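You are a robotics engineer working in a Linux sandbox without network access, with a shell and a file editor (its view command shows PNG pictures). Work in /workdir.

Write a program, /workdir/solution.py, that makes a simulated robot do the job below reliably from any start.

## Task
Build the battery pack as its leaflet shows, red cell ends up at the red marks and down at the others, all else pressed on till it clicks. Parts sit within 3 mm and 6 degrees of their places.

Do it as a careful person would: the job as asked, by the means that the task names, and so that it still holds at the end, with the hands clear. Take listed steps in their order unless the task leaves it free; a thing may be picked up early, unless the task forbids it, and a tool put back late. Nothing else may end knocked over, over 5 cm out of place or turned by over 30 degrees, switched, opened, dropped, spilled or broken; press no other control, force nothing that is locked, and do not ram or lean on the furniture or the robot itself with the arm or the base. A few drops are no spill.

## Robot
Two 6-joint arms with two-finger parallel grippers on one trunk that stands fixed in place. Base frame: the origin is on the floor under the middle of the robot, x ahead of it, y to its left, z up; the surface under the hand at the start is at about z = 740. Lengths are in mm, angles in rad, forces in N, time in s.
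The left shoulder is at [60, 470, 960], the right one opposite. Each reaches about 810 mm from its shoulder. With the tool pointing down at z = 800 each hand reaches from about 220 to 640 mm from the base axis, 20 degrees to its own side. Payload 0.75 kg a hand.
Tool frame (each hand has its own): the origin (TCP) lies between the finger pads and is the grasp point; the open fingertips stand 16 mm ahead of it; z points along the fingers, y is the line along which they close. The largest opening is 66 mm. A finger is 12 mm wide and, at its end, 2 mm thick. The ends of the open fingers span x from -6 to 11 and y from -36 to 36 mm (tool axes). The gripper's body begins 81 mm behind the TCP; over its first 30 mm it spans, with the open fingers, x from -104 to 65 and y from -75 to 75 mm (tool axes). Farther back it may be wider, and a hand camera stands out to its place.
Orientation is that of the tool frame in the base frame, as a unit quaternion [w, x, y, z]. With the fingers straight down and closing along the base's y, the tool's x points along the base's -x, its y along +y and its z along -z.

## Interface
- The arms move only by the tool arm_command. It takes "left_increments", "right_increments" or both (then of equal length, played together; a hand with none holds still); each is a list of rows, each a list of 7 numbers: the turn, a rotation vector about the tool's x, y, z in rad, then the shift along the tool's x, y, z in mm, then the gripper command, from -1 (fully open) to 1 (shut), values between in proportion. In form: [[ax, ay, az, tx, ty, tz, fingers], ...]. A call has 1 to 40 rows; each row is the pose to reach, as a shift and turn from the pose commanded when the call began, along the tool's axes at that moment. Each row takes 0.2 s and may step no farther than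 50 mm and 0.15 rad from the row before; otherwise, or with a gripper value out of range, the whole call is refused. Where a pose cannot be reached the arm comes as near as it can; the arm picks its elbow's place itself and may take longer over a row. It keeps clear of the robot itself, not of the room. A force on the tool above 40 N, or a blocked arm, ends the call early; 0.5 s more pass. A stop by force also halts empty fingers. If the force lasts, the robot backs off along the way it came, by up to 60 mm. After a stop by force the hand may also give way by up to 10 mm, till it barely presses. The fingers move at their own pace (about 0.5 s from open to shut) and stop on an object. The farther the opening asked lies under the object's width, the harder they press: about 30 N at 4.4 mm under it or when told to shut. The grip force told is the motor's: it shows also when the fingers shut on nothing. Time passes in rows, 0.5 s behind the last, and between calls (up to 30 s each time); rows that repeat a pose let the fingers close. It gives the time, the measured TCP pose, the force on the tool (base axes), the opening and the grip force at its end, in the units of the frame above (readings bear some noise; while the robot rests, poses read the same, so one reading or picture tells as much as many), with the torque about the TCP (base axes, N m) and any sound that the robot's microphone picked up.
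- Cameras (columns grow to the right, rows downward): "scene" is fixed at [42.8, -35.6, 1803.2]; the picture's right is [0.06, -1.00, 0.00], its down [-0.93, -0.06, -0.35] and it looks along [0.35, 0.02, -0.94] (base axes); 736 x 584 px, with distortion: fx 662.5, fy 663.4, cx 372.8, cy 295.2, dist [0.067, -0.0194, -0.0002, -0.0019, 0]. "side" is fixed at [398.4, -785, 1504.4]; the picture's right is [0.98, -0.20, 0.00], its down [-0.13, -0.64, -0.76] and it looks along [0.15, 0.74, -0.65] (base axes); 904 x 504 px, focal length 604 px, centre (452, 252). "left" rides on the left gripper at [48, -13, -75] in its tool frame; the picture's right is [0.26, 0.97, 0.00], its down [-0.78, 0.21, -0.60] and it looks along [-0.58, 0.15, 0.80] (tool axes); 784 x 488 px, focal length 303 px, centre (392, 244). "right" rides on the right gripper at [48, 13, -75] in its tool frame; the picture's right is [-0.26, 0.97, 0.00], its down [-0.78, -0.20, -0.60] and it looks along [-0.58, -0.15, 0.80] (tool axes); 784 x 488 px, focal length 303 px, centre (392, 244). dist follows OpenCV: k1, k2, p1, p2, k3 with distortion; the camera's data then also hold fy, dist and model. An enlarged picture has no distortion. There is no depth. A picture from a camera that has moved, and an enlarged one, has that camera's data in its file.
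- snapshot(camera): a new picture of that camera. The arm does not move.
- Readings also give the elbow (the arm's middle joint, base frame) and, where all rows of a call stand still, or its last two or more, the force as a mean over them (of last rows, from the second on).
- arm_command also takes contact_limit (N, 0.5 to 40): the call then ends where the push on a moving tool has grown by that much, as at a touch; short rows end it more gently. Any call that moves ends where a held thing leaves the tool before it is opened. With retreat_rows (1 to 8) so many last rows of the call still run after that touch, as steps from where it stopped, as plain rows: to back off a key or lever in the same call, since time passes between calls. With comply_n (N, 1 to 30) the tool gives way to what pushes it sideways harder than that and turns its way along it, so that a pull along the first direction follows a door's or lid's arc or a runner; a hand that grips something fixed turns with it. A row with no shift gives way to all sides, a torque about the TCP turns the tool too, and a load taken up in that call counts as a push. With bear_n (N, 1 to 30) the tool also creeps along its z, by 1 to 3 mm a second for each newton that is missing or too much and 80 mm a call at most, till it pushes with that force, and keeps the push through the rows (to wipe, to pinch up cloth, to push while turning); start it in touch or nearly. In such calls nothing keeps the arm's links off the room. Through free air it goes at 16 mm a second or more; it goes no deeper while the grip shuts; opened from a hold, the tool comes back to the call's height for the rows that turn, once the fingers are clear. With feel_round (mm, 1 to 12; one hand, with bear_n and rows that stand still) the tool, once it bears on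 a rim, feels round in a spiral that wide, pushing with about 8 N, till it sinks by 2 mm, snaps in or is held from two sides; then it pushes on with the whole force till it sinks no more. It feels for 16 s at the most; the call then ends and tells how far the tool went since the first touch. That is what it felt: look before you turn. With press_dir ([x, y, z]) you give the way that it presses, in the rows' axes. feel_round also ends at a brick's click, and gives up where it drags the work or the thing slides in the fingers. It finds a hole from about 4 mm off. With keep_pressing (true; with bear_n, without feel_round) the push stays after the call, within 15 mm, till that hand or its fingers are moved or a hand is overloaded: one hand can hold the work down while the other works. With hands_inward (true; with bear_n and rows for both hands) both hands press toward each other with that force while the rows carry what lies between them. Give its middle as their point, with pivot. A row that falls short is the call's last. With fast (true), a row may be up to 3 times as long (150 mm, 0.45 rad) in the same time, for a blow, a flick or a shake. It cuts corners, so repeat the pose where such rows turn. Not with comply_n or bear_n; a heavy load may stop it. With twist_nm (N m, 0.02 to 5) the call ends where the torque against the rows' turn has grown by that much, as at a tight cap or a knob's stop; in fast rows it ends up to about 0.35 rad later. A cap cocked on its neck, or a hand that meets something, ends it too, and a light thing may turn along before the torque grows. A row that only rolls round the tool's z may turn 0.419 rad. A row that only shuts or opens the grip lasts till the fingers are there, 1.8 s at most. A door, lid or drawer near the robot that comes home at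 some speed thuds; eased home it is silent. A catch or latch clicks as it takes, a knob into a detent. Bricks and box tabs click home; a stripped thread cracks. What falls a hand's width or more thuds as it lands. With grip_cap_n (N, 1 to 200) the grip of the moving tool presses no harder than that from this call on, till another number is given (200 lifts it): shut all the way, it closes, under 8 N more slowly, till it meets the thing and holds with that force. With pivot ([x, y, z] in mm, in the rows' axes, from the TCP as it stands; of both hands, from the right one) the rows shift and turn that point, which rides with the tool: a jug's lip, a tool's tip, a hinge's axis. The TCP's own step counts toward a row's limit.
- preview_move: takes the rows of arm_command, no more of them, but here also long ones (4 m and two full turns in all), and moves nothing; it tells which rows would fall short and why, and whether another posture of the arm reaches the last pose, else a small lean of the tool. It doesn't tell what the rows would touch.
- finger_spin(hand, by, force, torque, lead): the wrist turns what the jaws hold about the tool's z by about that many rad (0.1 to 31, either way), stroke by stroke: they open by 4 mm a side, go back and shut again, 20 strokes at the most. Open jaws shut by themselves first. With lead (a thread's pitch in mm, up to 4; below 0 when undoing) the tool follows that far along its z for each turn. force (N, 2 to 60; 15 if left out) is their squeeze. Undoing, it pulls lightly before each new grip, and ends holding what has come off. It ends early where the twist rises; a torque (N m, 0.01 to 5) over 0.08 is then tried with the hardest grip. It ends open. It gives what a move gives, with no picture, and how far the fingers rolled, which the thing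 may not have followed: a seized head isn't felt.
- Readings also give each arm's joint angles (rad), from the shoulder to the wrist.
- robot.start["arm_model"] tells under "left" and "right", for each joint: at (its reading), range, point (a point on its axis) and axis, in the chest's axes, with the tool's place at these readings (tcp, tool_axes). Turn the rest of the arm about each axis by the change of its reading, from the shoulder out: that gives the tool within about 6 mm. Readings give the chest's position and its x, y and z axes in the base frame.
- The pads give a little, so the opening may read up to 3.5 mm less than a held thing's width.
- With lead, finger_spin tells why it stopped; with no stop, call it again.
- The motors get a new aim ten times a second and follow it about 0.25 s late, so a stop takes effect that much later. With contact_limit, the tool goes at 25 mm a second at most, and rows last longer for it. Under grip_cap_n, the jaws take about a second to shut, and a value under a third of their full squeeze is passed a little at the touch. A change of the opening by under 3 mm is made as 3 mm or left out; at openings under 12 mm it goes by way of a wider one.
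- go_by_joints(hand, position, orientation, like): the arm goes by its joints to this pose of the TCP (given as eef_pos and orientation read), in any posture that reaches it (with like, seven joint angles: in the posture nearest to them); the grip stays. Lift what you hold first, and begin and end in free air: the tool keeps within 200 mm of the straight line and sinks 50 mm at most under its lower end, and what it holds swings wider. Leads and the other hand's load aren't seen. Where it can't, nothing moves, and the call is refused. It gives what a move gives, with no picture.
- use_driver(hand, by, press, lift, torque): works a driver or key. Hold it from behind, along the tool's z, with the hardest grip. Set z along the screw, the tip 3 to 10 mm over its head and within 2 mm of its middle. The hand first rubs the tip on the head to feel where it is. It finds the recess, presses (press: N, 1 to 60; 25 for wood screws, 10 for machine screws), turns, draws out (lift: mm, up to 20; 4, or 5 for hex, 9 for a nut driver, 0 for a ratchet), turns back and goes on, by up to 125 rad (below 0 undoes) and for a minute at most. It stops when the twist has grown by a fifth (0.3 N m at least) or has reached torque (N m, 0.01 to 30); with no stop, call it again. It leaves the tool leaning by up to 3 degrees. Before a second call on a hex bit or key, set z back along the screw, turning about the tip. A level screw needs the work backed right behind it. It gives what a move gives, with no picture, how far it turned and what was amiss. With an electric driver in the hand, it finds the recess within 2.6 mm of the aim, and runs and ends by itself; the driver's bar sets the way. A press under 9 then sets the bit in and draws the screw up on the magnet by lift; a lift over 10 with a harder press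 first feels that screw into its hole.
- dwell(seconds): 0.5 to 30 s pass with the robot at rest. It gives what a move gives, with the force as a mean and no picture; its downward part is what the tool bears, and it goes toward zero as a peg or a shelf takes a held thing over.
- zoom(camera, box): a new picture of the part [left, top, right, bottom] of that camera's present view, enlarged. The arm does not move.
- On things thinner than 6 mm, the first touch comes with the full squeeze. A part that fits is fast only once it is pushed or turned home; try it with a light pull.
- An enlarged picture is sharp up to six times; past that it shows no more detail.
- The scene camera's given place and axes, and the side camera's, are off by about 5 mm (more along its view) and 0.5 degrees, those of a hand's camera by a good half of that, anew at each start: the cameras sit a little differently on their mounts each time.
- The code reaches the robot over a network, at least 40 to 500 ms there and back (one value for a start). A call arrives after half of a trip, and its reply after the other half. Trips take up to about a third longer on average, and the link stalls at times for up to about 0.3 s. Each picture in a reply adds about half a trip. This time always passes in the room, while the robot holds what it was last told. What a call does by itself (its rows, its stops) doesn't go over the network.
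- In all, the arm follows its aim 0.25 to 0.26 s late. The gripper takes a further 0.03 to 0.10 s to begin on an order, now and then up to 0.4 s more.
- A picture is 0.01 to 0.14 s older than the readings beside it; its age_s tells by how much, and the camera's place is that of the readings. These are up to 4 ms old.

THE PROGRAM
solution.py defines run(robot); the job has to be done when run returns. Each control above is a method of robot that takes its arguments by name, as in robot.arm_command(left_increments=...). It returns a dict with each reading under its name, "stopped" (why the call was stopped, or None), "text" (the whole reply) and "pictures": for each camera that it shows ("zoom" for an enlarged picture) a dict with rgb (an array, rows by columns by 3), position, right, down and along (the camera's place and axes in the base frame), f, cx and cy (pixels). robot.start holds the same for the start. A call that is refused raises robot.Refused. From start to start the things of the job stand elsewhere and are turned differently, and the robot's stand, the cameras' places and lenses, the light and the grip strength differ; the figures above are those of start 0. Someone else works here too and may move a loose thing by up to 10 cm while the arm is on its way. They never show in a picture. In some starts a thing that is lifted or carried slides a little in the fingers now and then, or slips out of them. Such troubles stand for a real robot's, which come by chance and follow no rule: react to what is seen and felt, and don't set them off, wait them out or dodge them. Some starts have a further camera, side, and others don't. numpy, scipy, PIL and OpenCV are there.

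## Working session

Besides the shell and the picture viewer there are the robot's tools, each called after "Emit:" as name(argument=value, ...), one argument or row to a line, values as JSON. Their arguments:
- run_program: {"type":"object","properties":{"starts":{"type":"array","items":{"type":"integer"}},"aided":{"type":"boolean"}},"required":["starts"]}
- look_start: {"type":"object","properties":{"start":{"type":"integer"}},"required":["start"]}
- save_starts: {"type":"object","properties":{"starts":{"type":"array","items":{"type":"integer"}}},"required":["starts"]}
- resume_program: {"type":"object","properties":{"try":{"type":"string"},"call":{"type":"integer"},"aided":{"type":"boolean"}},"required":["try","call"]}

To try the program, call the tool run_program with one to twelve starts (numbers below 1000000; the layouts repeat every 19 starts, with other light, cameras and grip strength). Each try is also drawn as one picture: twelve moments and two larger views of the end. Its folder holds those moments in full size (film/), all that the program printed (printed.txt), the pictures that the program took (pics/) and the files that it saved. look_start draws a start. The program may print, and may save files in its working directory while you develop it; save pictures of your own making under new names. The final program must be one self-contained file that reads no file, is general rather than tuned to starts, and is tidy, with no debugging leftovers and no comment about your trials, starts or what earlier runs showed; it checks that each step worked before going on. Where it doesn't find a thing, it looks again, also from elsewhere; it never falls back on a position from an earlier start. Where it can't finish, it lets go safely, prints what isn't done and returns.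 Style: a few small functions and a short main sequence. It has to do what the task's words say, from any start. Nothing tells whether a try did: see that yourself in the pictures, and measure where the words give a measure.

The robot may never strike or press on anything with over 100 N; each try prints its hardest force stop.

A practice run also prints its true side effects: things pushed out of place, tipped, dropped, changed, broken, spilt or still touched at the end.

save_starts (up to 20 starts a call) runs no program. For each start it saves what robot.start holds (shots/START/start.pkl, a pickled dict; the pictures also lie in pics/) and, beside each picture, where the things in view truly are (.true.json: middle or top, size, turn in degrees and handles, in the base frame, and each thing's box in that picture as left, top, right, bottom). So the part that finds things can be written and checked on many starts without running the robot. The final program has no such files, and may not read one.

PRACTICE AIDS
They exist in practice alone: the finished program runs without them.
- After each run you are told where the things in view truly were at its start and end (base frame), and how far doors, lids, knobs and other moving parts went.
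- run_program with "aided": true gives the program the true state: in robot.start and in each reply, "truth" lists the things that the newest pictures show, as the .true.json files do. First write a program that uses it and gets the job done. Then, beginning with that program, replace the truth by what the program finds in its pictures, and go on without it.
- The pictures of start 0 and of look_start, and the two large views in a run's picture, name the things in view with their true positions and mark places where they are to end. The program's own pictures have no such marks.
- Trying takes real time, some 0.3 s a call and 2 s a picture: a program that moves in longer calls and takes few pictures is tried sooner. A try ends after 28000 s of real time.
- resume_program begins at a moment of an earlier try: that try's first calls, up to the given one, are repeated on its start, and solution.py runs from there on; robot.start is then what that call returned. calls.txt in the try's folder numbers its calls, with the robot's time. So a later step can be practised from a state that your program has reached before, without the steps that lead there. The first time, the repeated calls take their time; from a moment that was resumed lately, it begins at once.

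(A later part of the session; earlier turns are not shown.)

```bash
cd /workdir && cat src/a_geom.py src/b_fit.py
```

```text
import copy
import functools
import itertools

import cv2
import numpy as np
from scipy.optimize import least_squares
from scipy.spatial.transform import Rotation

# ---------------------------------------------------------------- poses (mm, rad)

X, Y, Z = np.eye(3)
DEG = np.pi / 180
norm = np.linalg.norm


def pose(turn=(0, 0, 0), at=(0, 0, 0)):
    """A 4x4 pose from a rotation vector or matrix and a position."""
    turn = np.asarray(turn, float)
    T = np.eye(4)
    T[:3, :3] = cv2.Rodrigues(turn)[0] if turn.ndim == 1 else turn
    T[:3, 3] = at
    return T


def shift(x=0, y=0, z=0):
    return pose(at=(x, y, z))


def inv(T):
    return pose(T[:3, :3].T, -T[:3, :3].T @ T[:3, 3])


def apply(T, points):
    return np.asarray(points, float) @ T[:3, :3].T + T[:3, 3]


def twist(T):
    """Rotation vector and position of a pose, as six numbers."""
    return np.r_[Rotation.from_matrix(T[:3, :3]).as_rotvec(), T[:3, 3]]


def untwist(v):
    return pose(v[:3], v[3:])


def unit(v):
    return v / (norm(v, axis=-1, keepdims=True) + 1e-12)


# ---------------------------------------------------------------- shapes

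class Shape:
    """Convex solids (corners, planes, colour), and short pieces of the edges that a camera may see on them.

    A row of edges holds middle, direction, the two faces' normals, length and whether
    the edge shows on the outline only (0), always (1) or off the outline only (2).
    """

    def __init__(self, edges, solids=()):
        self.edges, self.solids = edges, list(solids)

    def __add__(self, other):
        return Shape(np.vstack([self.edges, other.edges]), self.solids + other.solids)

    def at(self, T):
        edges = self.edges.copy()
        edges[:, :12] = (edges[:, :12].reshape(-1, 3) @ T[:3, :3].T).reshape(-1, 12)
        edges[:, :3] += T[:3, 3]
        return Shape(edges, [(apply(T, corners), planes @ inv(T), colour) for corners, planes, colour in self.solids])

    def dyed(self, colour):
        return Shape(self.edges, [(corners, planes, colour) for corners, planes, _ in self.solids])

    def corners(self):
        return np.vstack([corners for corners, _, _ in self.solids])


NOTHING = Shape(np.zeros((0, 14)))


def cut(a, b, n1, n2, crisp):
    """Edges from a to b, cut into pieces of about 2.5 mm."""
    length = norm(b - a, axis=1)
    count = np.ceil(length / 2.513).astype(int)
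    i = np.repeat(np.arange(len(a)), count)
    t = np.concatenate([(np.arange(n) + .5) / n for n in count])[:, None]
    return np.c_[a[i] + t * (b - a)[i], unit(b - a)[i], n1[i], n2[i], length[i] / count[i], crisp[i]]


def rect(w, d, z, r=0):
    """A rectangle at height z, its corners rounded by r."""
    arc = np.array([0, 30, 60, 90] if r else [0]) * DEG
    return np.array([[sx * (w / 2 - r) + r * np.cos(a + k * np.pi / 2),
                      sy * (d / 2 - r) + r * np.sin(a + k * np.pi / 2), z]
                     for k, (sx, sy) in enumerate([(1, 1), (-1, 1), (-1, -1), (1, -1)]) for a in arc])


def circle(diameter, z, n=24):
    a = np.arange(n) * 2 * np.pi / n
    return np.c_[diameter / 2 * np.cos(a), diameter / 2 * np.sin(a), np.full(n, z)]


def solid(*rings):
    """The convex solid through these rings, listed from the bottom up."""
    v = np.array(rings)
    nxt = np.roll(v, -1, 1)
    side = unit(np.cross(nxt[1:] - v[:-1], v[1:] - nxt[:-1]))
    cap = np.broadcast_to(Z, v[:1].shape)
    faces = np.concatenate([-cap, side, cap])
    a, b, n1, n2 = (np.concatenate(pair).reshape(-1, 3) for pair in (
        (v, v[:-1]), (nxt, v[1:]), (faces[:-1], side), (faces[1:], np.roll(side, 1, 1))))
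    normals = np.vstack([side.reshape(-1, 3), -Z, Z])
    corners = v.reshape(-1, 3)
    planes = np.c_[normals, -(corners @ normals.T).max(0)]
    return Shape(cut(a, b, n1, n2, (n1 * n2).sum(1) < .75), [(corners, planes, None)])


def box(w, d, z0, z1, r=0):
    if not r:
        return solid(rect(w, d, z0), rect(w, d, z1))
    steps = [(r * (1 - np.sin(a)), r * (1 - np.cos(a))) for a in np.array([10, 45, 90]) * DEG]
    heights = [(i, z0 + h) for i, h in steps] + [(i, z1 - h) for i, h in steps[::-1]]
    creases = box(w - .58 * r, d - .58 * r, z0 + .29 * r, z1 - .29 * r).edges
    creases[:, 13] = 2
    return solid(*[rect(w - 2 * i, d - 2 * i, z, r - i) for i, z in heights]) + Shape(creases)


def rod(*levels, n=24):
    """A round solid from (diameter, height) pairs."""
    return solid(*[circle(diameter, z, n) for diameter, z in levels])


def mark(ring):
    """The outline of a hole or a print on a face that looks up."""
    up = np.broadcast_to(Z, ring.shape)
    return Shape(cut(ring, np.roll(ring, -1, 0), up, up, np.ones(len(ring))))


def row(shape, *places):
    return sum((shape.at(shift(*place)) for place in places), NOTHING)


def hidden(points, eye, solids, grow=-.15):
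    """Which points have one of the solids between them and the eye."""
    out = np.zeros(len(points), bool)
    for _, planes, _ in solids:
        here = points @ planes[:, :3].T + planes[:, 3] - grow
        slope = planes[:, :3] @ eye + planes[:, 3] - grow - here
        t = -here / np.where(abs(slope) < 1e-9, 1e-9, slope)
        out |= np.where(slope < 0, t, 0).max(1).clip(0) < np.where(slope >= 0, t, 1).min(1).clip(None, 1)
    return out


# ---------------------------------------------------------------- fitting shapes to pictures

class View:
    """A picture, its camera's pose, and what may stand in the way."""

    def __init__(self, picture, T=None, screen=NOTHING):
        self.rgb, self.f = picture["rgb"], picture["f"]
        self.centre = np.array([picture["cx"], picture["cy"]]) - .5
        self.size = np.array(self.rgb.shape[1::-1])
        self.T = camera_pose(picture) if T is None else T
        self.screen = screen
        self.tone = cv2.GaussianBlur(np.log(self.rgb.astype(np.float32) + 25), (0, 0), 1.0)

    def around(self, point, radius):
        """The part of the view within so many millimetres of a point."""
        uv, r = self.project(point), radius * self.scale(point)
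        low = (uv - r).clip(0, self.size - 16).astype(int)
        high = (uv + r).clip(low + 16, self.size).astype(int)
        cx, cy = self.centre + .5 - low
        return View(dict(rgb=self.rgb[low[1]:high[1], low[0]:high[0]], f=self.f, cx=cx, cy=cy), self.T, self.screen)

    def project(self, points):
        local = apply(inv(self.T), points)
        return local[..., :2] / local[..., 2:].clip(1) * self.f + self.centre

    def cast(self, uv, height):
        """Where the rays through these pixels meet a level plane."""
        uv = np.asarray(uv, float)
        rays = np.concatenate([(uv - self.centre) / self.f, np.ones_like(uv[..., :1])], -1) @ self.T[:3, :3].T
        return self.T[:3, 3] + rays * (height - self.T[2, 3]) / rays[..., 2:]

    def scale(self, point):
        """Pixels per millimetre at a point."""
        return self.f / max(apply(inv(self.T), point)[2], 1)

    def paint(self, shape):
        """For each pixel, the number of the shape's solid that it shows, or -1."""
        canvas = np.full(self.size[::-1], -1, np.int16)
        for i in np.argsort([corners[:, 2].max() for corners, _, _ in shape.solids]):
            hull = cv2.convexHull(self.project(shape.solids[i][0]).clip(-9999, 9999).astype(np.float32))
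            cv2.fillConvexPoly(canvas, hull.round().astype(np.int32), int(i))
        return canvas

    def edges(self, shape, T):
        """The edge pieces in sight: point on the shape, pixel, normal, length in pixels."""
        e, eye = shape.edges, apply(inv(T), self.T[:3, 3])
        sight = unit(eye - e[:, :3])
        a, b = (sight * e[:, 6:9]).sum(1), (sight * e[:, 9:12]).sum(1)
        e = e[((a * b < 0) & (e[:, 13] < 2)) | ((e[:, 13] > 0) & (np.minimum(a, b) > .1 * e[:, 13]))]
        uv = self.project(apply(T, e[:, :3]))
        along = self.project(apply(T, e[:, :3] + e[:, 3:6] * e[:, 12:13])) - uv
        keep = ((uv > 3) & (uv < self.size - 4)).all(1)
        keep[keep] = ~hidden(e[keep, :3], eye, shape.solids)
        keep[keep] = ~hidden(apply(T, e[keep, :3]), self.T[:3, 3], self.screen.solids, .1)
        return e[keep, :3], uv[keep], unit(along[keep]) @ [[0, 1], [-1, 0]], norm(along[keep], axis=1)

    def nearest_edge(self, uv, normal, length, reach):
        """How far along each normal the likeliest edge lies, and how clear it is (0 to 1)."""
        steps = np.arange(-np.ceil(reach) - 2, np.ceil(reach) + 3)
        across = uv[:, None] + steps[:, None] * normal[:, None]
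        along = (normal @ [[0, -1], [1, 0]] * length[:, None])[:, None]
        profile = sum(cv2.remap(self.tone, (across + k * along).astype(np.float32), None, cv2.INTER_LINEAR,
                                borderMode=cv2.BORDER_REPLICATE) for k in np.linspace(-.4, .4, 5)) / 5
        slope = norm(profile[:, 2:] - profile[:, :-2], axis=2)
        before, peak, after = slope[:, :-2], slope[:, 1:-1], slope[:, 2:]
        clear = peak ** 2 / (peak ** 2 + .1 ** 2) * (peak >= np.maximum(before, after))
        offset = steps[2:-2] + ((before - after) / np.minimum(before - 2 * peak + after, -1e-6) / 2).clip(-1, 1)
        best = (clear * peak ** .25 * np.exp(-(offset / reach) ** 2)).argmax(1)
        rows = np.arange(len(uv))
        return offset[rows, best], clear[rows, best]

    def edge_maps(self, shrink):
        """How clearly an edge with each of eight normals shows, in a picture so much smaller."""
        tone = cv2.resize(self.tone, None, fx=1 / shrink, fy=1 / shrink, interpolation=cv2.INTER_AREA)
        gx, gy = (cv2.Sobel(tone, cv2.CV_32F, i, 1 - i) / 4 for i in (1, 0))
        xx, xy, yy = ((a * b).sum(2) for a, b in ((gx, gx), (gx, gy), (gy, gy)))
        maps = [((xx - yy) * np.cos(2 * a) + 2 * xy * np.sin(2 * a) - .4 * (xx + yy)).clip(0) / (xx + yy + .02)
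                for a in np.arange(8) * np.pi / 8]
        return [cv2.GaussianBlur(m.astype(np.float32), (0, 0), 1.0) for m in maps]


def camera_pose(picture):
    axes = np.c_[picture["right"], picture["down"], picture["along"]]
    return pose(Rotation.from_matrix(axes).as_matrix(), picture["position"])


def spread(turn, slide, axes=np.eye(3)):
    """Information matrix for a pose known to so many degrees and millimetres about and along these axes."""
    A = np.kron(np.eye(2), axes)
    return A @ np.diag(1 / np.r_[np.ones(3) * turn * DEG, np.ones(3) * slide] ** 2) @ A.T


def refine(views, shape, T, prior, info, reaches=(2.5, 1.6, 1, .6, .4)):
    """Pull a shape's pose onto the edges in the views. Gives pose, share of edges found, information."""
    A = np.kron(np.eye(2), prior[:3, :3])
    info = A.T @ info @ A
    for reach in reaches:
        found = []
        for view in views:
            points, uv, normal, length = view.edges(shape, T)
            if len(points) > 5:
                scale = view.scale(apply(T, points.mean(0)))
                pixels = max(reach * scale, 2.5)
                offset, clear = view.nearest_edge(uv, normal, length, pixels)
                found.append((view, points, normal, (uv * normal).sum(1) + offset, clear, length, scale, pixels))
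        if not found:
            return T, 0., 0 * info
        for _ in range(3):
            seen, pull, hits, total = np.zeros((6, 6)), np.zeros(6), 0, 0
            for view, points, normal, target, clear, length, scale, pixels in found:
                local = inv(view.T) @ T
                p = apply(local, points)
                miss = target - (view.project(apply(T, points)) * normal).sum(1)
                grad = np.c_[normal, -(normal * p[:, :2]).sum(1) / p[:, 2]] * view.f / p[:, 2:] @ local[:3, :3]
                J = np.c_[np.cross(points, grad), grad]
                sigma = .4 + .1 * scale
                w = clear * length / scale / 5 / sigma ** 2 / (1 + (miss / (.4 * pixels)) ** 2) ** 2
                seen += J.T @ (J * w[:, None])
                pull += J.T @ (miss * w)
                hits += (clear * length * np.exp(-(miss / (2 * sigma)) ** 2)).sum()
                total += length.sum()
            T = T @ untwist(np.linalg.solve(seen + info, pull - info @ twist(inv(prior) @ T)))
    return T, hits / total, seen


def sweep(view, shape, guesses, radius, count):
    """Slide each guessed pose across the picture by up to radius; gives the best (score, pose) pairs."""
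    middle = shape.edges[:, :3].mean(0)
    scale = view.scale(apply(guesses[0], middle))
    shrink = max(scale / 2, 1)
    r = int(radius * scale / shrink) + 1
    maps = [np.pad(m, r + 1) for m in view.edge_maps(shrink)]
    results = []
    for T in guesses:
        _, uv, normal, length = view.edges(shape, T)
        kinds = np.round(np.arctan2(normal[:, 1], normal[:, 0]) * 8 / np.pi).astype(int) % 8
        score = np.zeros((2 * r + 1, 2 * r + 1), np.float32)
        for (u, v), kind, w in zip(np.round((uv + .5) / shrink + .5).astype(int), kinds, length.astype(np.float32)):
            score += w * maps[kind][v:v + 2 * r + 1, u:u + 2 * r + 1]
        score /= length.sum() + 10 * scale
        tops = np.argwhere(score >= cv2.dilate(score, np.ones((5, 5))))
        for v, u in tops[np.argsort(-score[tuple(tops.T)])[:count]]:
            results.append((score[v, u], pose(at=view.T[:3, :2] @ [u - r, v - r] * shrink / scale) @ T))
    return sorted(results, key=lambda pair: -pair[0])[:count]
```

```bash
cd /workdir && cat src/c_parts.py src/d_scene.py
```

```text
# ---------------------------------------------------------------- the parts

TABLE, MAT = 740, 751
TIP = np.array([3.6, 0, 16])  # middle of the fingertips' edge, in the tool frame
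UPRIGHT, ON_HEAD = np.eye(4), pose(X * np.pi)
ON_X, ON_Y = pose(Y * np.pi / 2), pose(X * np.pi / 2)


class Kind:
    """A kind of part: its shape, how it can lie, the turns that leave it alike, and how it can be held.

    A pinch is a point between two faces, their normal and their distance.
    Lead is how far the part goes into its seat, stand how high the tray holds it.
    """

    def __init__(self, name, shape, colour, rests, turns=1, pinches=(), lead=0, stand=0):
        self.name, self.shape, self.colour, self.rests = name, shape, colour, rests
        self.lead, self.stand = lead, stand
        self.stable = [rest for rest in rests if abs(rest[2, 2]) < .5 or turns != 2]
        self.corners = shape.corners()
        self.middle = (self.corners.min(0) + self.corners.max(0)) / 2
        self.size = np.ptp(self.corners, axis=0)
        self.turns = np.array([pose(Z * 2 * np.pi * k / turns) for k in range(turns)])
        grips = []
        for (point, axis, width), pitch, side, depth in itertools.product(
                pinches, np.arange(0, 360, 7.5) * DEG, (1, -1), (5, 2.5, 0, -2)):
            ahead = pose(axis * pitch)[:3, :3] @ np.roll(axis, 1)
            R = np.c_[np.cross(side * axis, ahead), side * axis, ahead]
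            grips.append((pose(R, point + depth * ahead - R @ TIP), width, depth))
        self.grips, self.widths, self.depths = (np.array([grip[i] for grip in grips]) for i in range(3))
        self.merits = self.depths / 10

    def held_by(self, grips, widths, merits):
        """The same kind with other grips."""
        kind = copy.copy(self)
        kind.grips, kind.widths, kind.merits = np.array(grips), np.array(widths), np.array(merits)
        return kind

    def askew(self, T):
        """The same kind with all grips that catch a part lying at T, also those that meet it off square."""
        top, sets = apply(T, self.corners)[:, 2].max(), []
        pivots = np.array([pose(at=TIP - depth * Z) for depth in self.depths])
        for a, b in itertools.product(np.arange(-30, 31, 10) * DEG, repeat=2):
            grips, off = self.grips @ pivots @ pose((a, 0, b)) @ np.linalg.inv(pivots), np.hypot(a, b)
            up = T[2] @ grips
            upper_tip = up @ np.r_[TIP, 1] + abs(up[:, 1]) * self.widths / 2
            keep = (up[:, 2] < -.2) & (abs(up[:, 1]) < .4) & (upper_tip < top - 2) & (off < 37 * DEG)
            sets.append((grips[keep], self.widths[keep] + 2 * round(6 * off), self.merits[keep] - 2.5 * off))
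        return self.held_by(*map(np.concatenate, zip(*sets)))

    def nearest_turn(self, T, like):
        """Of the poses that look the same as T, the one nearest to another."""
        poses = T @ self.turns
        return poses[(poses[:, :3, :3] * like[:3, :3]).sum((1, 2)).argmax()]

    def lying(self, turn, x, y, ground):
        """The pose with this turn that has its middle over (x, y) and rests on the ground."""
        middle = apply(turn, self.middle)
        return shift(x - middle[0], y - middle[1], ground - apply(turn, self.corners)[:, 2].min()) @ turn


def plug(name, colour, size, pins, extra=NOTHING, rests=(ON_X, ON_Y, UPRIGHT, ON_HEAD)):
    """A small block with pins under it."""
    w, d, h = size
    pinches = [(Z * h / 2, X, w), (Z * h / 2, Y, d), (Z * (h - 8) / 2, Z, h + 8)]
    return Kind(name, box(w, d, 0, h, 1).dyed(colour) + pins + extra, colour, rests, 2, pinches, 8)


def blades(apart, width):
    blade = solid(rect(.5, .55 * width, -8), rect(1.2, width, -6), rect(1.2, width, 0))
    return row(blade, (apart / 2,), (-apart / 2,))


def socket(x, colour, apart, width):
    return (box(21, 21, 1.6, 12.2).dyed(colour) + row(mark(rect(1.6, width, 12.2)), (apart / 2,), (-apart / 2,))).at(shift(x))


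POSTS = (-57, 10), (57, -4)
HOLES = [(21 * i, y) for i in range(-2, 3) for y in (-10.5, 10.5)]
HOLDER = Kind("holder", box(130, 54, 0, 44, 3).dyed("black") + row(mark(circle(20.4, 44)), *HOLES)
              + row(mark(rect(8.75, 5, 44.2)), *[(21 * i, -23.25) for i in range(-2, 3)])
              + mark(rect(88.3, 14, 27.2)).at(shift(z=25.4) @ ON_Y)
              + row(rod((7.7, 44), (7.7, 72.5)) + rod((3.7, 72.5), (3.7, 76.8), (1, 80.8), n=12), *POSTS),
              "black", [UPRIGHT], 1, [(Z * 34, Y, 54)])
CELL = Kind("cell", rod((16.6, -32.5), (18.2, -31.7), (18.2, 23.5)).dyed("green")
            + rod((18.2, 23.5), (18.2, 31.7), (16.6, 32.5)).dyed("red") + mark(circle(13.2, 32.5)).at(ON_HEAD),
            "green", [UPRIGHT, ON_HEAD, ON_Y], 24, [(Z * z, X, 18.2) for z in (-22, 0, 22)], 37)
BOARD = Kind("board", box(122, 43.8, 0, 1.6) + row(mark(circle(4.9, 1.6, 12)), *POSTS)
             + socket(-34, "yellow", 8.9, 5.5) + socket(0, "black", 12, 8.3) + socket(34, "white", 8, 4.4),
             "yellow", [UPRIGHT], 1, [(Z * 7.5, Y, 21)], 8.3, 10)
FUSE = plug("fuse", "yellow", (19, 10, 13), blades(8.8, 5.2))
BLOCK = plug("terminal block", "black", (26, 30, 21), blades(12, 8), row(mark(rect(2, 22.4, 21)), (-8,), (0,), (8,)))
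GAUGE = plug("gauge", "white", (16, 24, 20), blades(8, 4.2), row(mark(rect(7.2, 3, 20)), *[(0, y) for y in (-6.9, -2.3, 2.3, 6.9)]))
BUTTON = plug("button", "black", (14, 22, 9), solid(rect(3.6, 9.6, -8), rect(6, 12, -6.8), rect(6, 12, 0)).dyed("black"))
LID = Kind("lid", box(130, 54, 0, 60).dyed("yellow") + row(box(80, 3.5, 60, 63.5), (0, 20.5), (0, -20.5))
           + mark(rect(28.7, 32.7, 60)) + row(mark(rect(18.7, 26.7, 60)), (34,)) + row(mark(rect(6.5, 12.3, 60)), (54,), (-54,)),
           "yellow", [UPRIGHT], 1, [(Z * 48, Y, 54)], 62)
# ---------------------------------------------------------------- the table, as the scene camera shows it

# log red/green, log blue/green and log brightness, each against the mat's, and their spreads
COLOURS = dict(mat=(0, 0, -.1, .09, .08, .3), wood=(.38, -.4, 0, .07, .09, .25), white=(.22, -.15, .48, .06, .07, .2),
               black=(.22, -.12, -.65, .06, .07, .45), yellow=(.38, -.88, .05, .12, .2, .4),
               green=(-.45, -.4, -.4, .25, .15, .35), red=(1.2, -.15, -.3, .35, .15, .35))
GRID = np.stack(np.meshgrid(np.arange(200., 800, 2), np.arange(-520., 520, 2), indexing="ij"), -1)
RAIL, FIXTURE = 22, 20  # how high the tray's end rails and its rings and stands are, over the mat


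def cell_of(points):
    """Where points lie in the grid of the height maps."""
    return ((np.asarray(points)[..., :2] - GRID[0, 0]) / 2 + .5).astype(int).clip(0, np.array(GRID.shape[:2]) - 1)


def heights_at(heights, points):
    at = cell_of(points)
    return heights[at[..., 0], at[..., 1]]


def with_shape(heights, shape):
    """A height map with a shape put on it."""
    heights = heights.copy()
    for corners, _, _ in shape.solids:
        layer = cv2.fillConvexPoly(np.zeros_like(heights), cv2.convexHull(cell_of(corners)[:, ::-1].astype(np.int32)),
                                   float(corners[:, 2].max()))
        np.maximum(heights, layer, out=heights)
    return heights


def grown(image, radius):
    return cv2.dilate(image, cv2.getStructuringElement(cv2.MORPH_ELLIPSE, (2 * radius + 1,) * 2))


def opened(mask, size):
    return cv2.morphologyEx(mask.astype(np.uint8), cv2.MORPH_OPEN, np.ones((size, size)))


def hull_of(mask, least):
    """The convex hull round all patches of a mask that have so many pixels."""
    _, labels, stats, _ = cv2.connectedComponentsWithStats(mask)
    points = cv2.findNonZero(mask * (stats[labels, cv2.CC_STAT_AREA] >= least))
    return np.zeros_like(mask) if points is None else cv2.fillConvexPoly(np.zeros_like(mask), cv2.convexHull(points), 1)


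def panorama(robot):
    """The work area in one picture, put together from enlarged ones."""
    whole = View(robot.snapshot(camera="scene")["pictures"]["scene"])
    uv = whole.project(list(itertools.product((220, 730), (-450, 450), (TABLE, TABLE + 80))))
    low, high, tile = uv.min(0).clip(0), uv.max(0).clip(None, whole.size), whole.size // 4
    counts = np.ceil((high - low - 6) / (tile - 6)).astype(int)
    corners = itertools.product(*(np.linspace(a, b, n).astype(int) for a, b, n in zip(low, high - tile, counts)))
    return stitch([robot.zoom(camera="scene", box=np.r_[corner, corner + tile].tolist())["pictures"]["zoom"]
                   for corner in corners])


def stitch(tiles):
    f = tiles[0]["f"]
    spans = np.array([(np.outer((0, 1), tile["rgb"].shape[1::-1]) - (tile["cx"], tile["cy"])) * f / tile["f"] for tile in tiles])
    low = spans.min((0, 1))
    width, height = (spans.max((0, 1)) - low).astype(int)
    rgb = np.full((height, width, 3), 110, np.uint8)
    for tile, span in zip(tiles, spans):
        k = f / tile["f"]
        cv2.warpAffine(tile["rgb"], np.c_[k * np.eye(2), span[0] - low + (k - 1) / 2], (width, height), rgb,
                       cv2.INTER_LINEAR, cv2.BORDER_TRANSPARENT)
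    return dict(tiles[0], rgb=rgb, cx=-low[0], cy=-low[1])


def colour_odds(rgb, mat):
    """For each colour, how likely each pixel has it."""
    tone = np.log((cv2.blur(rgb, (3, 3)) + np.float32(10)) / (np.float32(mat) + 10))
    traits = tone[..., 0] - tone[..., 1], tone[..., 2] - tone[..., 1], tone.mean(2).clip(-1)
    odds = {name: (1 + sum(((t - c[i]) / c[i + 3]) ** 2 for i, t in enumerate(traits)) / 6) ** -4 for name, c in COLOURS.items()}
    total = sum(odds.values()) + .005
    return {name: o / total for name, o in odds.items()}


class Thing:
    def __init__(self, kind, T):
        self.kind, self.T = kind, T

    def shape(self):
        return self.kind.shape.at(self.T)

    def middle(self):
        return apply(self.T, self.kind.middle)


class Survey:
    """One look over the table: the ground, the fixtures on it, and a search for parts."""

    def __init__(self, picture, correction):
        self.view = View(picture, correction @ camera_pose(picture))
        plan = self.plan(self.view.rgb, MAT).astype(float)
        self.mat_colour = np.median(plan[(plan[..., 2] > 1.15 * plan[..., 0]) & (plan[..., 1] > 1.1 * plan[..., 0])], 0)
        odds = colour_odds(self.plan(self.view.rgb, MAT), self.mat_colour)
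        _, labels, stats, _ = cv2.connectedComponentsWithStats(opened(odds["mat"] > .6, 3))
        middle, size, angle = cv2.minAreaRect(GRID[labels == 1 + stats[1:, cv2.CC_STAT_AREA].argmax()].astype(np.float32))
        tray = pose(Z * (angle + 90 * (size[0] < size[1])) * DEG, (*middle, 0))
        self.ground = with_shape(np.full(GRID.shape[:2], TABLE, np.float32), box(max(size), min(size) + 4, 0, MAT).at(tray))
        rails = row(box(14, min(size) + 8, 0, MAT + RAIL), (max(size) / 2 + 6,), (-max(size) / 2 - 6,))
        wood = opened(colour_odds(self.plan(self.view.rgb, MAT + FIXTURE / 2), self.mat_colour)["wood"] > .5, 2)
        wood = cv2.morphologyEx(wood, cv2.MORPH_CLOSE, np.ones((7, 7))) * (-grown(-self.ground, 10) == MAT)
        leaflet = hull_of(opened(odds["white"] > .5, 2) * (self.ground == TABLE) * (GRID[..., 0] > middle[0]), 400)
        self.fixed = with_shape(self.ground + FIXTURE * wood + 4 * np.cumsum(leaflet, 0, np.float32), rails.at(tray))
        dark = (odds["black"] + odds["mat"] > .4) & (self.ground == TABLE)
        self.table = (leaflet + opened(dark, 20) == 0) & (GRID[..., 0] > 240) & (abs(GRID[..., 1] - middle[1]) < max(size) / 2 + 110)
        self.odds = colour_odds(self.view.rgb, self.mat_colour)

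    def plan(self, image, height):
        """The picture laid onto the grid at some height."""
        points = np.dstack([GRID, np.full(GRID.shape[:2], height)])
        return cv2.remap(cv2.blur(image, (3, 3)), self.view.project(points).astype(np.float32), None, cv2.INTER_LINEAR)

    def blobs(self, kind, taken, count):
        """The likeliest places of patches with the kind's colour and size."""
        patch = np.vstack([corners for corners, _, colour in kind.shape.solids if colour == kind.colour])
        size = np.sort(np.ptp(patch, axis=0))
        height = MAT + size[1] / 2
        odds = -grown(-grown(self.plan(self.odds[kind.colour] * ~taken, height) * self.table, 1), 1)
        inner, outer = (cv2.blur(odds, (int(n) // 2 | 1,) * 2) for n in (.8 * size[1], 1.5 * size[2] + 10))
        score = inner - outer
        tops = np.argwhere((score >= grown(score, int(size[1] / 3))) & (score > .1))
        tops = tops[np.argsort(-score[tuple(tops.T)])[:count]]
        return [np.r_[GRID[i, j], height] for i, j in tops], patch.mean(0)

    def colour_match(self, thing, taken):
        """How well the picture has the thing's colours inside its outline, and not around it."""
        view, shape = self.view.around(thing.middle(), norm(thing.kind.size)), thing.shape()
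        u, v = (self.view.centre - view.centre).round().astype(int)
        window = np.s_[v:v + view.size[1], u:u + view.size[0]]
        canvas, free = view.paint(shape), ~taken[window]
        shares = [self.odds[colour][window][(canvas == i) & free] for i, (_, _, colour) in enumerate(shape.solids) if colour]
        sizes = np.sqrt([share.size for share in shares]) + 1e-6
        inside = sum(share.sum() / size for share, size in zip(shares, sizes)) / sizes.sum()
        rim = (grown(np.uint8(canvas >= 0), 7) > grown(np.uint8(canvas >= 0), 2)) & free
        return inside - self.odds[thing.kind.colour][window][rim].sum() / (rim.sum() + 1)

    def examine(self, kind, point, anchor, taken):
        """The best score and pose for a part whose anchor shows at this point."""
        view, results = self.view.around(point, norm(kind.size) + 15), []
        for rest in kind.rests:
            guesses = []
            for turn in yaws(kind, rest):
                T = kind.lying(turn, *point[:2], heights_at(self.ground, point) + kind.stand)
                at = apply(T, anchor)
                guesses.append(pose(at=view.cast(view.project(point), at[2]) - at) @ T)
            for T, quality in match_resting([view], kind, guesses, 5 + kind.size.max() / 3, 1):
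                results.append((quality + self.colour_match(Thing(kind, T), taken), T))
        return max(results, key=lambda result: result[0])

    def find(self, kind, count, others):
        """Up to count parts of a kind that are not among the other things, the clearest first."""
        found, known = [], {}
        while len(found) < count:
            self.view.screen = sum((thing.shape() for thing in others + found), NOTHING)
            taken = grown(self.view.paint(self.view.screen), 3) >= 0
            points, anchor = self.blobs(kind, taken, 8)
            score, T = 0, None
            for point in map(tuple, points):
                if point not in known:
                    known[point] = self.examine(kind, np.array(point), anchor, taken)
                score, T = max((score, T), known[point], key=lambda result: result[0])
                if score > 1.2:
                    break
            if score < .7:
                break
            found.append(Thing(kind, T))
            found[-1].score = score
            known = {point: result for point, result in known.items() if norm(point - found[-1].middle()) > 60}
        return found


def yaws(kind, rest, step=0):
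    """The turns about the vertical that a part lying this way may have, so many degrees apart."""
    alike = len(kind.turns) if abs(rest[2, 2]) > .9 else 1
    return [pose(Z * a) @ rest for a in np.arange(0, 2 * np.pi / alike, (step or (15 if kind.size.max() < 100 else 5)) * DEG)]


def match_resting(views, kind, guesses, radius, give):
    """Fit the best few guesses for a resting part; give is how unsure its height and tilt are."""
    results = []
    for _, T in sweep(views[0], kind.shape, guesses, radius, 3):
        middle, level = apply(T, kind.middle), apply(guesses[0], kind.middle)[2]
        T = pose(at=views[0].cast(views[0].project(middle), level) - middle) @ T
        results.append(refine(views, kind.shape, T, T, spread(np.array([give, give, 10]), np.array([5, 5, give])))[:2])
    return results
```

```bash
cd /workdir && cat src/e_arm.py
```

```text
# ---------------------------------------------------------------- the arms

UPPER, FORE, WRIST = np.array([60., 0, 300]), 300, 199.7
LOW = np.array([-3.05, -1.81, .04, -3.05, -1.83, -3.05])
HIGH = np.array([3.05, 1.22, 3.1, 3.05, 2.19, 3.05])
FLANGE = ON_X[:3, :3]
STIFFNESS = np.array([43, 265, 227, 10, 37, 10])  # of the joints, N m per rad


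def about(axis, angles):
    return Rotation.from_rotvec(np.multiply.outer(angles, axis).reshape(-1, 3)).as_matrix().reshape(np.shape(angles) + (3, 3))


def hand_pose(at, heading, lean, roll=0):
    """A tool that leans from straight down toward a heading; with no roll the camera is on its lower side."""
    return pose(about(Z, heading) @ about(Y, np.pi - lean) @ about(Z, roll), at)


def fingers(width):
    def ring(z, x0, x1, y0, y1):
        return rect(x1 - x0, y1 - y0, z) + [(x0 + x1) / 2, (y0 + y1 + width) / 2, 0]
    middle = ring(-25, -18, 21, 3.8, 17.5)
    finger = solid(middle, ring(16, -1.4, 8.65, 0, 1.5)) + solid(ring(-76, -20, 20, 5, 26), ring(-48, -27, 27, 5, 27), middle)
    return finger + finger.at(np.diag([1, -1, 1, 1]))


def lattice(*spans):
    return np.array(list(itertools.product(*(np.linspace(a, b, 2 + int((b - a) / (8 if b == 75 else 20))) for a, b in spans))))


BODY = np.vstack([lattice((-20, 19), (-75, 75), (-99, -76)), lattice((-115, -38), (-22, 22), (-140, -97)),
                  lattice((35, 65), (-26, 26), (-93, -70)), lattice((-38, 38), (-35, 35), (-220, -135))])


class Arm:
    """One arm. Poses are true ones: the readings are corrected by what calibration found."""

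    def __init__(self, robot, hand):
        self.robot, self.hand, self.side = robot, hand, 1 if hand == "left" else -1
        self.shoulder = np.array([60, 470 * self.side, 960])
        self.errors = np.zeros(12)  # of the joints' zeros, then of the camera's mount
        self.reply, self.opening, self.load = robot.start, 66, NOTHING
        self.aim = self.reading()
        self.mount = inv(self.aim) @ camera_pose(robot.start["pictures"][hand])
        self.lens = robot.start["pictures"][hand]
        self.home = hand_pose((290, 540 * self.side, 1000), 0, 0)

    def forward(self, q):
        q, s = np.moveaxis(q, -1, 0), -self.side
        upper = about(Z, s * q[0]) @ about(Y, q[1])
        fore = upper @ about(Y, q[2] - np.pi / 2)
        T = np.zeros(q.shape[1:] + (4, 4)) + np.eye(4)
        T[..., :3, :3] = fore @ about(X, s * q[3]) @ about(Y, q[4]) @ about(X, s * q[5]) @ FLANGE
        T[..., :3, 3] = self.shoulder + upper @ UPPER + FORE * fore[..., 0] + WRIST * T[..., :3, 2]
        return T

    def inverse(self, T):
        """Joint angles for tool poses, and by how many millimetres the arm could reach farther."""
        wrist, s, upper = T[..., :3, 3] - WRIST * T[..., :3, 2] - self.shoulder, -self.side, norm(UPPER)
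        far = norm(wrist, axis=-1)
        waist, rise = np.arctan2(wrist[..., 1], wrist[..., 0]), np.arcsin(wrist[..., 2] / far)
        up, down = (np.arccos(((a * a + far * far - b * b) / (2 * a * far)).clip(-1, 1)) for a, b in ((upper, FORE), (FORE, upper)))
        lift = np.arctan2(UPPER[2], UPPER[0]) - rise - up
        M = about(Y, rise - down) @ about(Z, -waist) @ T[..., :3, :3] @ FLANGE.T
        q = [s * waist, lift, down - rise - lift + np.pi / 2, s * np.arctan2(M[..., 1, 0], -M[..., 2, 0]),
             np.arccos(M[..., 0, 0].clip(-1, 1)), s * np.arctan2(M[..., 0, 1], M[..., 0, 2])]
        return np.stack(q, -1), upper + FORE - far

    def ease(self, T):
        """How far tool poses are from the arm's limits: 0 is just usable, 1 is comfortable."""
        q, spare = self.inverse(T)
        q = q - self.errors[:6]
        limits = np.minimum(q - LOW, HIGH - q).min(-1)
        return np.min([(spare - 6) / 35, (limits - .08) / .25, (q[..., 4] - .2) / .4], 0).clip(None, 1)

    def reading(self):
        w, x, y, z = self.reply[self.hand + "_orientation"]
        return pose(Rotation.from_quat([x, y, z, w]).as_matrix(), self.reply[self.hand + "_eef_pos"])

    def joints(self):
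        return np.delete(self.reply[self.hand + "_joint angles"], 2)

    def width(self):
        return self.reply[self.hand + "_width"]

    def corrected(self, reading, q):
        return reading @ inv(self.forward(q)) @ self.forward(q + self.errors[:6])

    def tool(self):
        return self.corrected(self.reading(), self.joints())

    def camera(self, picture, q):
        return self.corrected(camera_pose(picture) @ inv(self.mount), q) @ self.mount @ untwist(self.errors[6:])

    def look(self, point, radius):
        """An enlarged view of what is within some millimetres of a point."""
        whole = View(self.lens, self.tool() @ self.mount @ untwist(self.errors[6:]))
        half = (whole.size / whole.size[1] * max(radius * whole.scale(point) * 1.15, 41)).clip(None, whole.size / 2)
        middle = whole.project(point).clip(half, whole.size - half)
        frame = np.r_[middle - half, middle + half].astype(int).tolist()
        picture = self.robot.zoom(camera=self.hand, box=frame)["pictures"]["zoom"]
        view = View(picture, self.camera(picture, self.joints()), self.fingers())
        view.picture, view.tool = picture, view.T @ inv(self.mount @ untwist(self.errors[6:]))
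        return view

    def fingers(self):
        return fingers(self.width()).at(self.tool())

    def facing(self, point, heading, lean, roll, distance):
        """The tool pose at which the camera looks straight at a point."""
        camera = hand_pose((0, 0, 0), heading, lean, roll) @ self.mount
        return hand_pose(point - distance * camera[:3, 2] - camera[:3, 3], heading, lean, roll)

    def swing(self, q, tries=3):
        """Go by the joints, in halves where the robot refuses the whole way."""
        T = self.forward(q)
        try:
            self.reply = self.robot.go_by_joints(
                hand=self.hand, position=T[:3, 3].tolist(), like=np.insert(q, 2, 0).tolist(),
                orientation=np.roll(Rotation.from_matrix(T[:3, :3]).as_quat(), 1).tolist())
        except self.robot.Refused:
            if not tries:
                raise Setback("the way is refused")
            self.swing((self.joints() + q) / 2, tries - 1)
            self.swing(q, tries - 1)
        self.aim = self.reading() if self.reply["stopped"] else T

    def travel(self, T, heights):
        """Go to a pose in free air, by way of a higher one where the height map asks for it."""
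        start, end = self.joints() + self.errors[:6], self.inverse(T)[0]
        if norm(twist(inv(self.aim) @ self.forward(end - self.errors[:6]))) < 1e-3:
            return
        points, heights = np.vstack([BODY, (fingers(self.opening) + self.load).corners()]), grown(heights, 8)
        for lift in (0, .1, .2, .3, .45):
            via = (start + end) / 2 - np.eye(6)[1] * lift
            room = clearance(self.forward(np.vstack([np.linspace(start, via, 12), np.linspace(via, end, 12)])), points, heights)
            if room.min() > min(25, room[0] - 3, room[-1] - 3):
                break
        for q in [via, end] if lift else [end]:
            self.swing(q - self.errors[:6])

    def glide(self, aim, step=30, hold=0, **options):
        """Command a straight move of at most step millimetres a row, with the fingers at the set opening."""
        move = twist(inv(self.aim) @ aim)
        count = min(int(max(norm(move[:3]) / .12, norm(move[3:]) / step)) + 1, 40 - hold)
        rows = [[*(move * min(k / count, 1)).tolist(), 1 - self.opening / 33] for k in range(1, count + hold + 1)]
        self.reply = self.robot.arm_command(**{self.hand + "_increments": rows}, **options)
        self.aim = self.reading() if self.reply["stopped"] or "bear_n" in options else aim
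        return self.reply

    def move(self, T, step=30, **options):
        """Go straight to a pose, without making up for friction."""
        return self.glide(self.forward(self.inverse(T)[0] - self.errors[:6]), step, **options)

    def set_fingers(self, opening):
        self.opening = min(opening, 66)
        self.glide(self.aim, hold=2)

    def miss(self, T, point):
        return between(self.tool(), T, point)

    def steer(self, miss, point, fine=True, push=0):
        """Change the aim by a turn and a shift of a point that rides with the tool, and by a downward force.

        Fine steering leaves the joints with much friction alone and lets the tool turn a little instead.
        """
        poses = self.forward(self.joints() + self.errors[:6] + 1e-4 * np.eye(7)[:, :6])
        levers = np.array([between(poses[6], T, point) for T in poses[:6]]) / 1e-4
        weights, costs = (np.array([9, 9, 9, 1, 1, .4]), np.diag([100, 15, 100, 2, 2, 2])) if fine else (
            np.array([200, 200, 200, 1, 1, 1]), np.diag([2, 10, 10, 2, 2, 2]))
        step = np.linalg.lstsq(np.vstack([(levers * weights).T, costs]), np.r_[miss * weights, np.zeros(6)], rcond=None)[0]
        return self.glide(self.forward(self.inverse(self.aim)[0] + step - push * levers[:, 5] / 1000 / STIFFNESS), 6)

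    def settle(self, T, point=TIP, tolerance=.5):
        """Bring a point that rides with the tool over its place at a pose, at about its height."""
        for turn in range(14):
            miss = self.miss(T, point)
            rough = turn < 8 and (norm(miss[:3]) > .8 * DEG or norm(miss[3:5]) > 2.5 or abs(miss[5]) > 3)
            if not rough and norm(miss[3:5]) < tolerance:
                break
            self.steer(miss * [.8, .8, .8, .9, .9, (2 if miss[5] > 3 else .8) * rough], point, not rough)

    def lower(self, T, point=TIP, step=3, patience=7):
        """Go down to a pose in steps, keeping over it. Gives the height left where something holds the tool up."""
        stuck = 0
        for _ in range(45):
            miss = self.miss(T, point)
            if miss[5] > -.6 or stuck >= patience or self.reply["stopped"]:
                break
            drop = min(-miss[5] + .3 * stuck, step)
            self.steer(np.r_[miss[:5] * (.3 if stuck else .8), -drop], point, norm(miss[:3]) < 1.5 * DEG)
            stuck = stuck + drop if self.miss(T, point)[5] - miss[5] < drop / 3 else 0
        return -self.miss(T, point)[5]

    def press(self, point, most):
        """Push straight down, harder and harder, till something clicks."""
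        aim, heard = self.aim, False
        for _ in range(int(most / 4)):
            heard = "click" in self.steer(np.zeros(6), point, push=4)["text"]
            if heard or self.reply["stopped"]:
                break
        if not self.reply["stopped"]:
            self.glide(aim, 10)
        return heard

    def rise(self, height):
        """Go straight up: the shoulder's friction is taken up first, so that the tool does not stray."""
        start = self.joints() - np.eye(6)[1] * .03 + [0, 0, -.006, 0, 0, 0]
        self.glide(self.forward(start), 12)
        self.glide(raised(self.aim, height), 12)


def between(now, T, point):
    """The turn, and the shift of a point that rides along, from one pose to another."""
    return np.r_[twist(T @ inv(now))[:3], apply(T, point) - apply(now, point)]


class Setback(Exception):
    """A step did not work out."""


def clearance(tools, points, heights):
    """For each tool pose, how high the lowest of its points is over a height map."""
    to_grid = np.diag([.5, .5, 1, 1]) @ shift(*-GRID[0, 0])
    rows, points = np.float32(to_grid @ tools), np.float32(np.c_[points, np.ones(len(points))].T)
    lowest = [np.zeros(0)]
    for k in range(0, len(rows), 256):
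        i, j, z = (rows[k:k + 256, axis] @ points for axis in range(3))
        lowest.append((z - cv2.remap(heights, j, i, cv2.INTER_NEAREST, borderMode=cv2.BORDER_REPLICATE)).min(1))
    return np.concatenate(lowest)


def calibration_poses(arm, point, heights, count=8):
    """Poses that look at a point with the wrist turned in many ways."""
    heading = np.arctan2(*(point - arm.shoulder)[1::-1])
    poses = np.array([arm.facing(point, heading + a * DEG, lean * DEG, roll * DEG, distance) for a, lean, roll, distance
                      in itertools.product((-50, -25, 0, 25, 50), (15, 30, 45, 60), range(0, 360, 45), (190, 230, 280))])
    points = np.vstack([BODY, fingers(66).corners()])
    poses = poses[(arm.ease(poses) > .2) & (clearance(poses, points, grown(heights, 25)) > 45)]
    joints = arm.inverse(poses)[0] * [1, 1, 1, 1, 2, 1]
    chosen = [joints[:, 5].argmin()]
    while len(chosen) < count:
        chosen.append(norm(joints[:, None] - joints[chosen], axis=2).min(1).argmax())
    return poses[sorted(chosen, key=lambda i: joints[i, 5])]


def calibrate(arms, holder, heights):
    """Find each arm's joint and camera errors, and the holder's true pose, from many views of the holder."""
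    shots, loose = [], spread(6, 20)
    for arm in arms:
        for T in calibration_poses(arm, holder.middle(), heights):
            arm.travel(T, heights)
            view = arm.look(holder.middle(), 80)
            guesses = sweep(view, HOLDER.shape, [holder.T @ pose(Z * a * DEG) for a in range(-8, 9, 2)], 45, 5)
            seen, quality, info = max((refine([view], HOLDER.shape, G, G, loose, (4, 3, 2, 1.5, 1, .6, .4))
                                       for _, G in guesses), key=lambda fit: fit[1])
            if quality > .5:
                shots.append([arm, view, arm.joints(), inv(view.T) @ seen, info])
        arm.travel(arm.home, heights)
    if min(sum(shot[0] is arm for shot in shots) for arm in arms) < 4:
        raise Setback("the hand cameras do not show the holder")
    first = pose(Z * twist(holder.T)[2], (*holder.T[:2, 3], MAT))
    sigma = np.r_[np.tile(np.r_[np.array([.6, .6, .6, 2, 2, 2.5, .3, .3, .3]) * DEG, 2.5, 2.5, 5], 2), 2 * DEG, 15, 15]

    def residuals(x):
        arms[0].errors, arms[1].errors, (yaw, dx, dy) = np.split(x * sigma, [12, 24])
        holder.T = first @ pose(Z * yaw, (dx, dy, 0))
        return np.concatenate([weight @ twist(inv(arm.camera(view.picture, q) @ seen) @ holder.T)
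                               for (arm, view, q, seen, _), weight in zip(shots, weights)] + [x])

    x, floor = np.zeros(len(sigma)), np.linalg.inv(spread(.12, .12))
    for _ in range(3):
        weights = [np.linalg.cholesky(np.linalg.inv(np.linalg.inv(shot[4] + loose) + floor)).T for shot in shots]
        x = least_squares(residuals, x, loss="soft_l1", f_scale=2, max_nfev=12).x
        residuals(x)
        for shot in shots:
            arm, view, q = shot[:3]
            view.T = arm.camera(view.picture, q)
            seen, _, shot[4] = refine([view], HOLDER.shape, holder.T, holder.T, loose, (1.5, 1, .6, .4))
            shot[3] = inv(view.T) @ seen
    return shots
```

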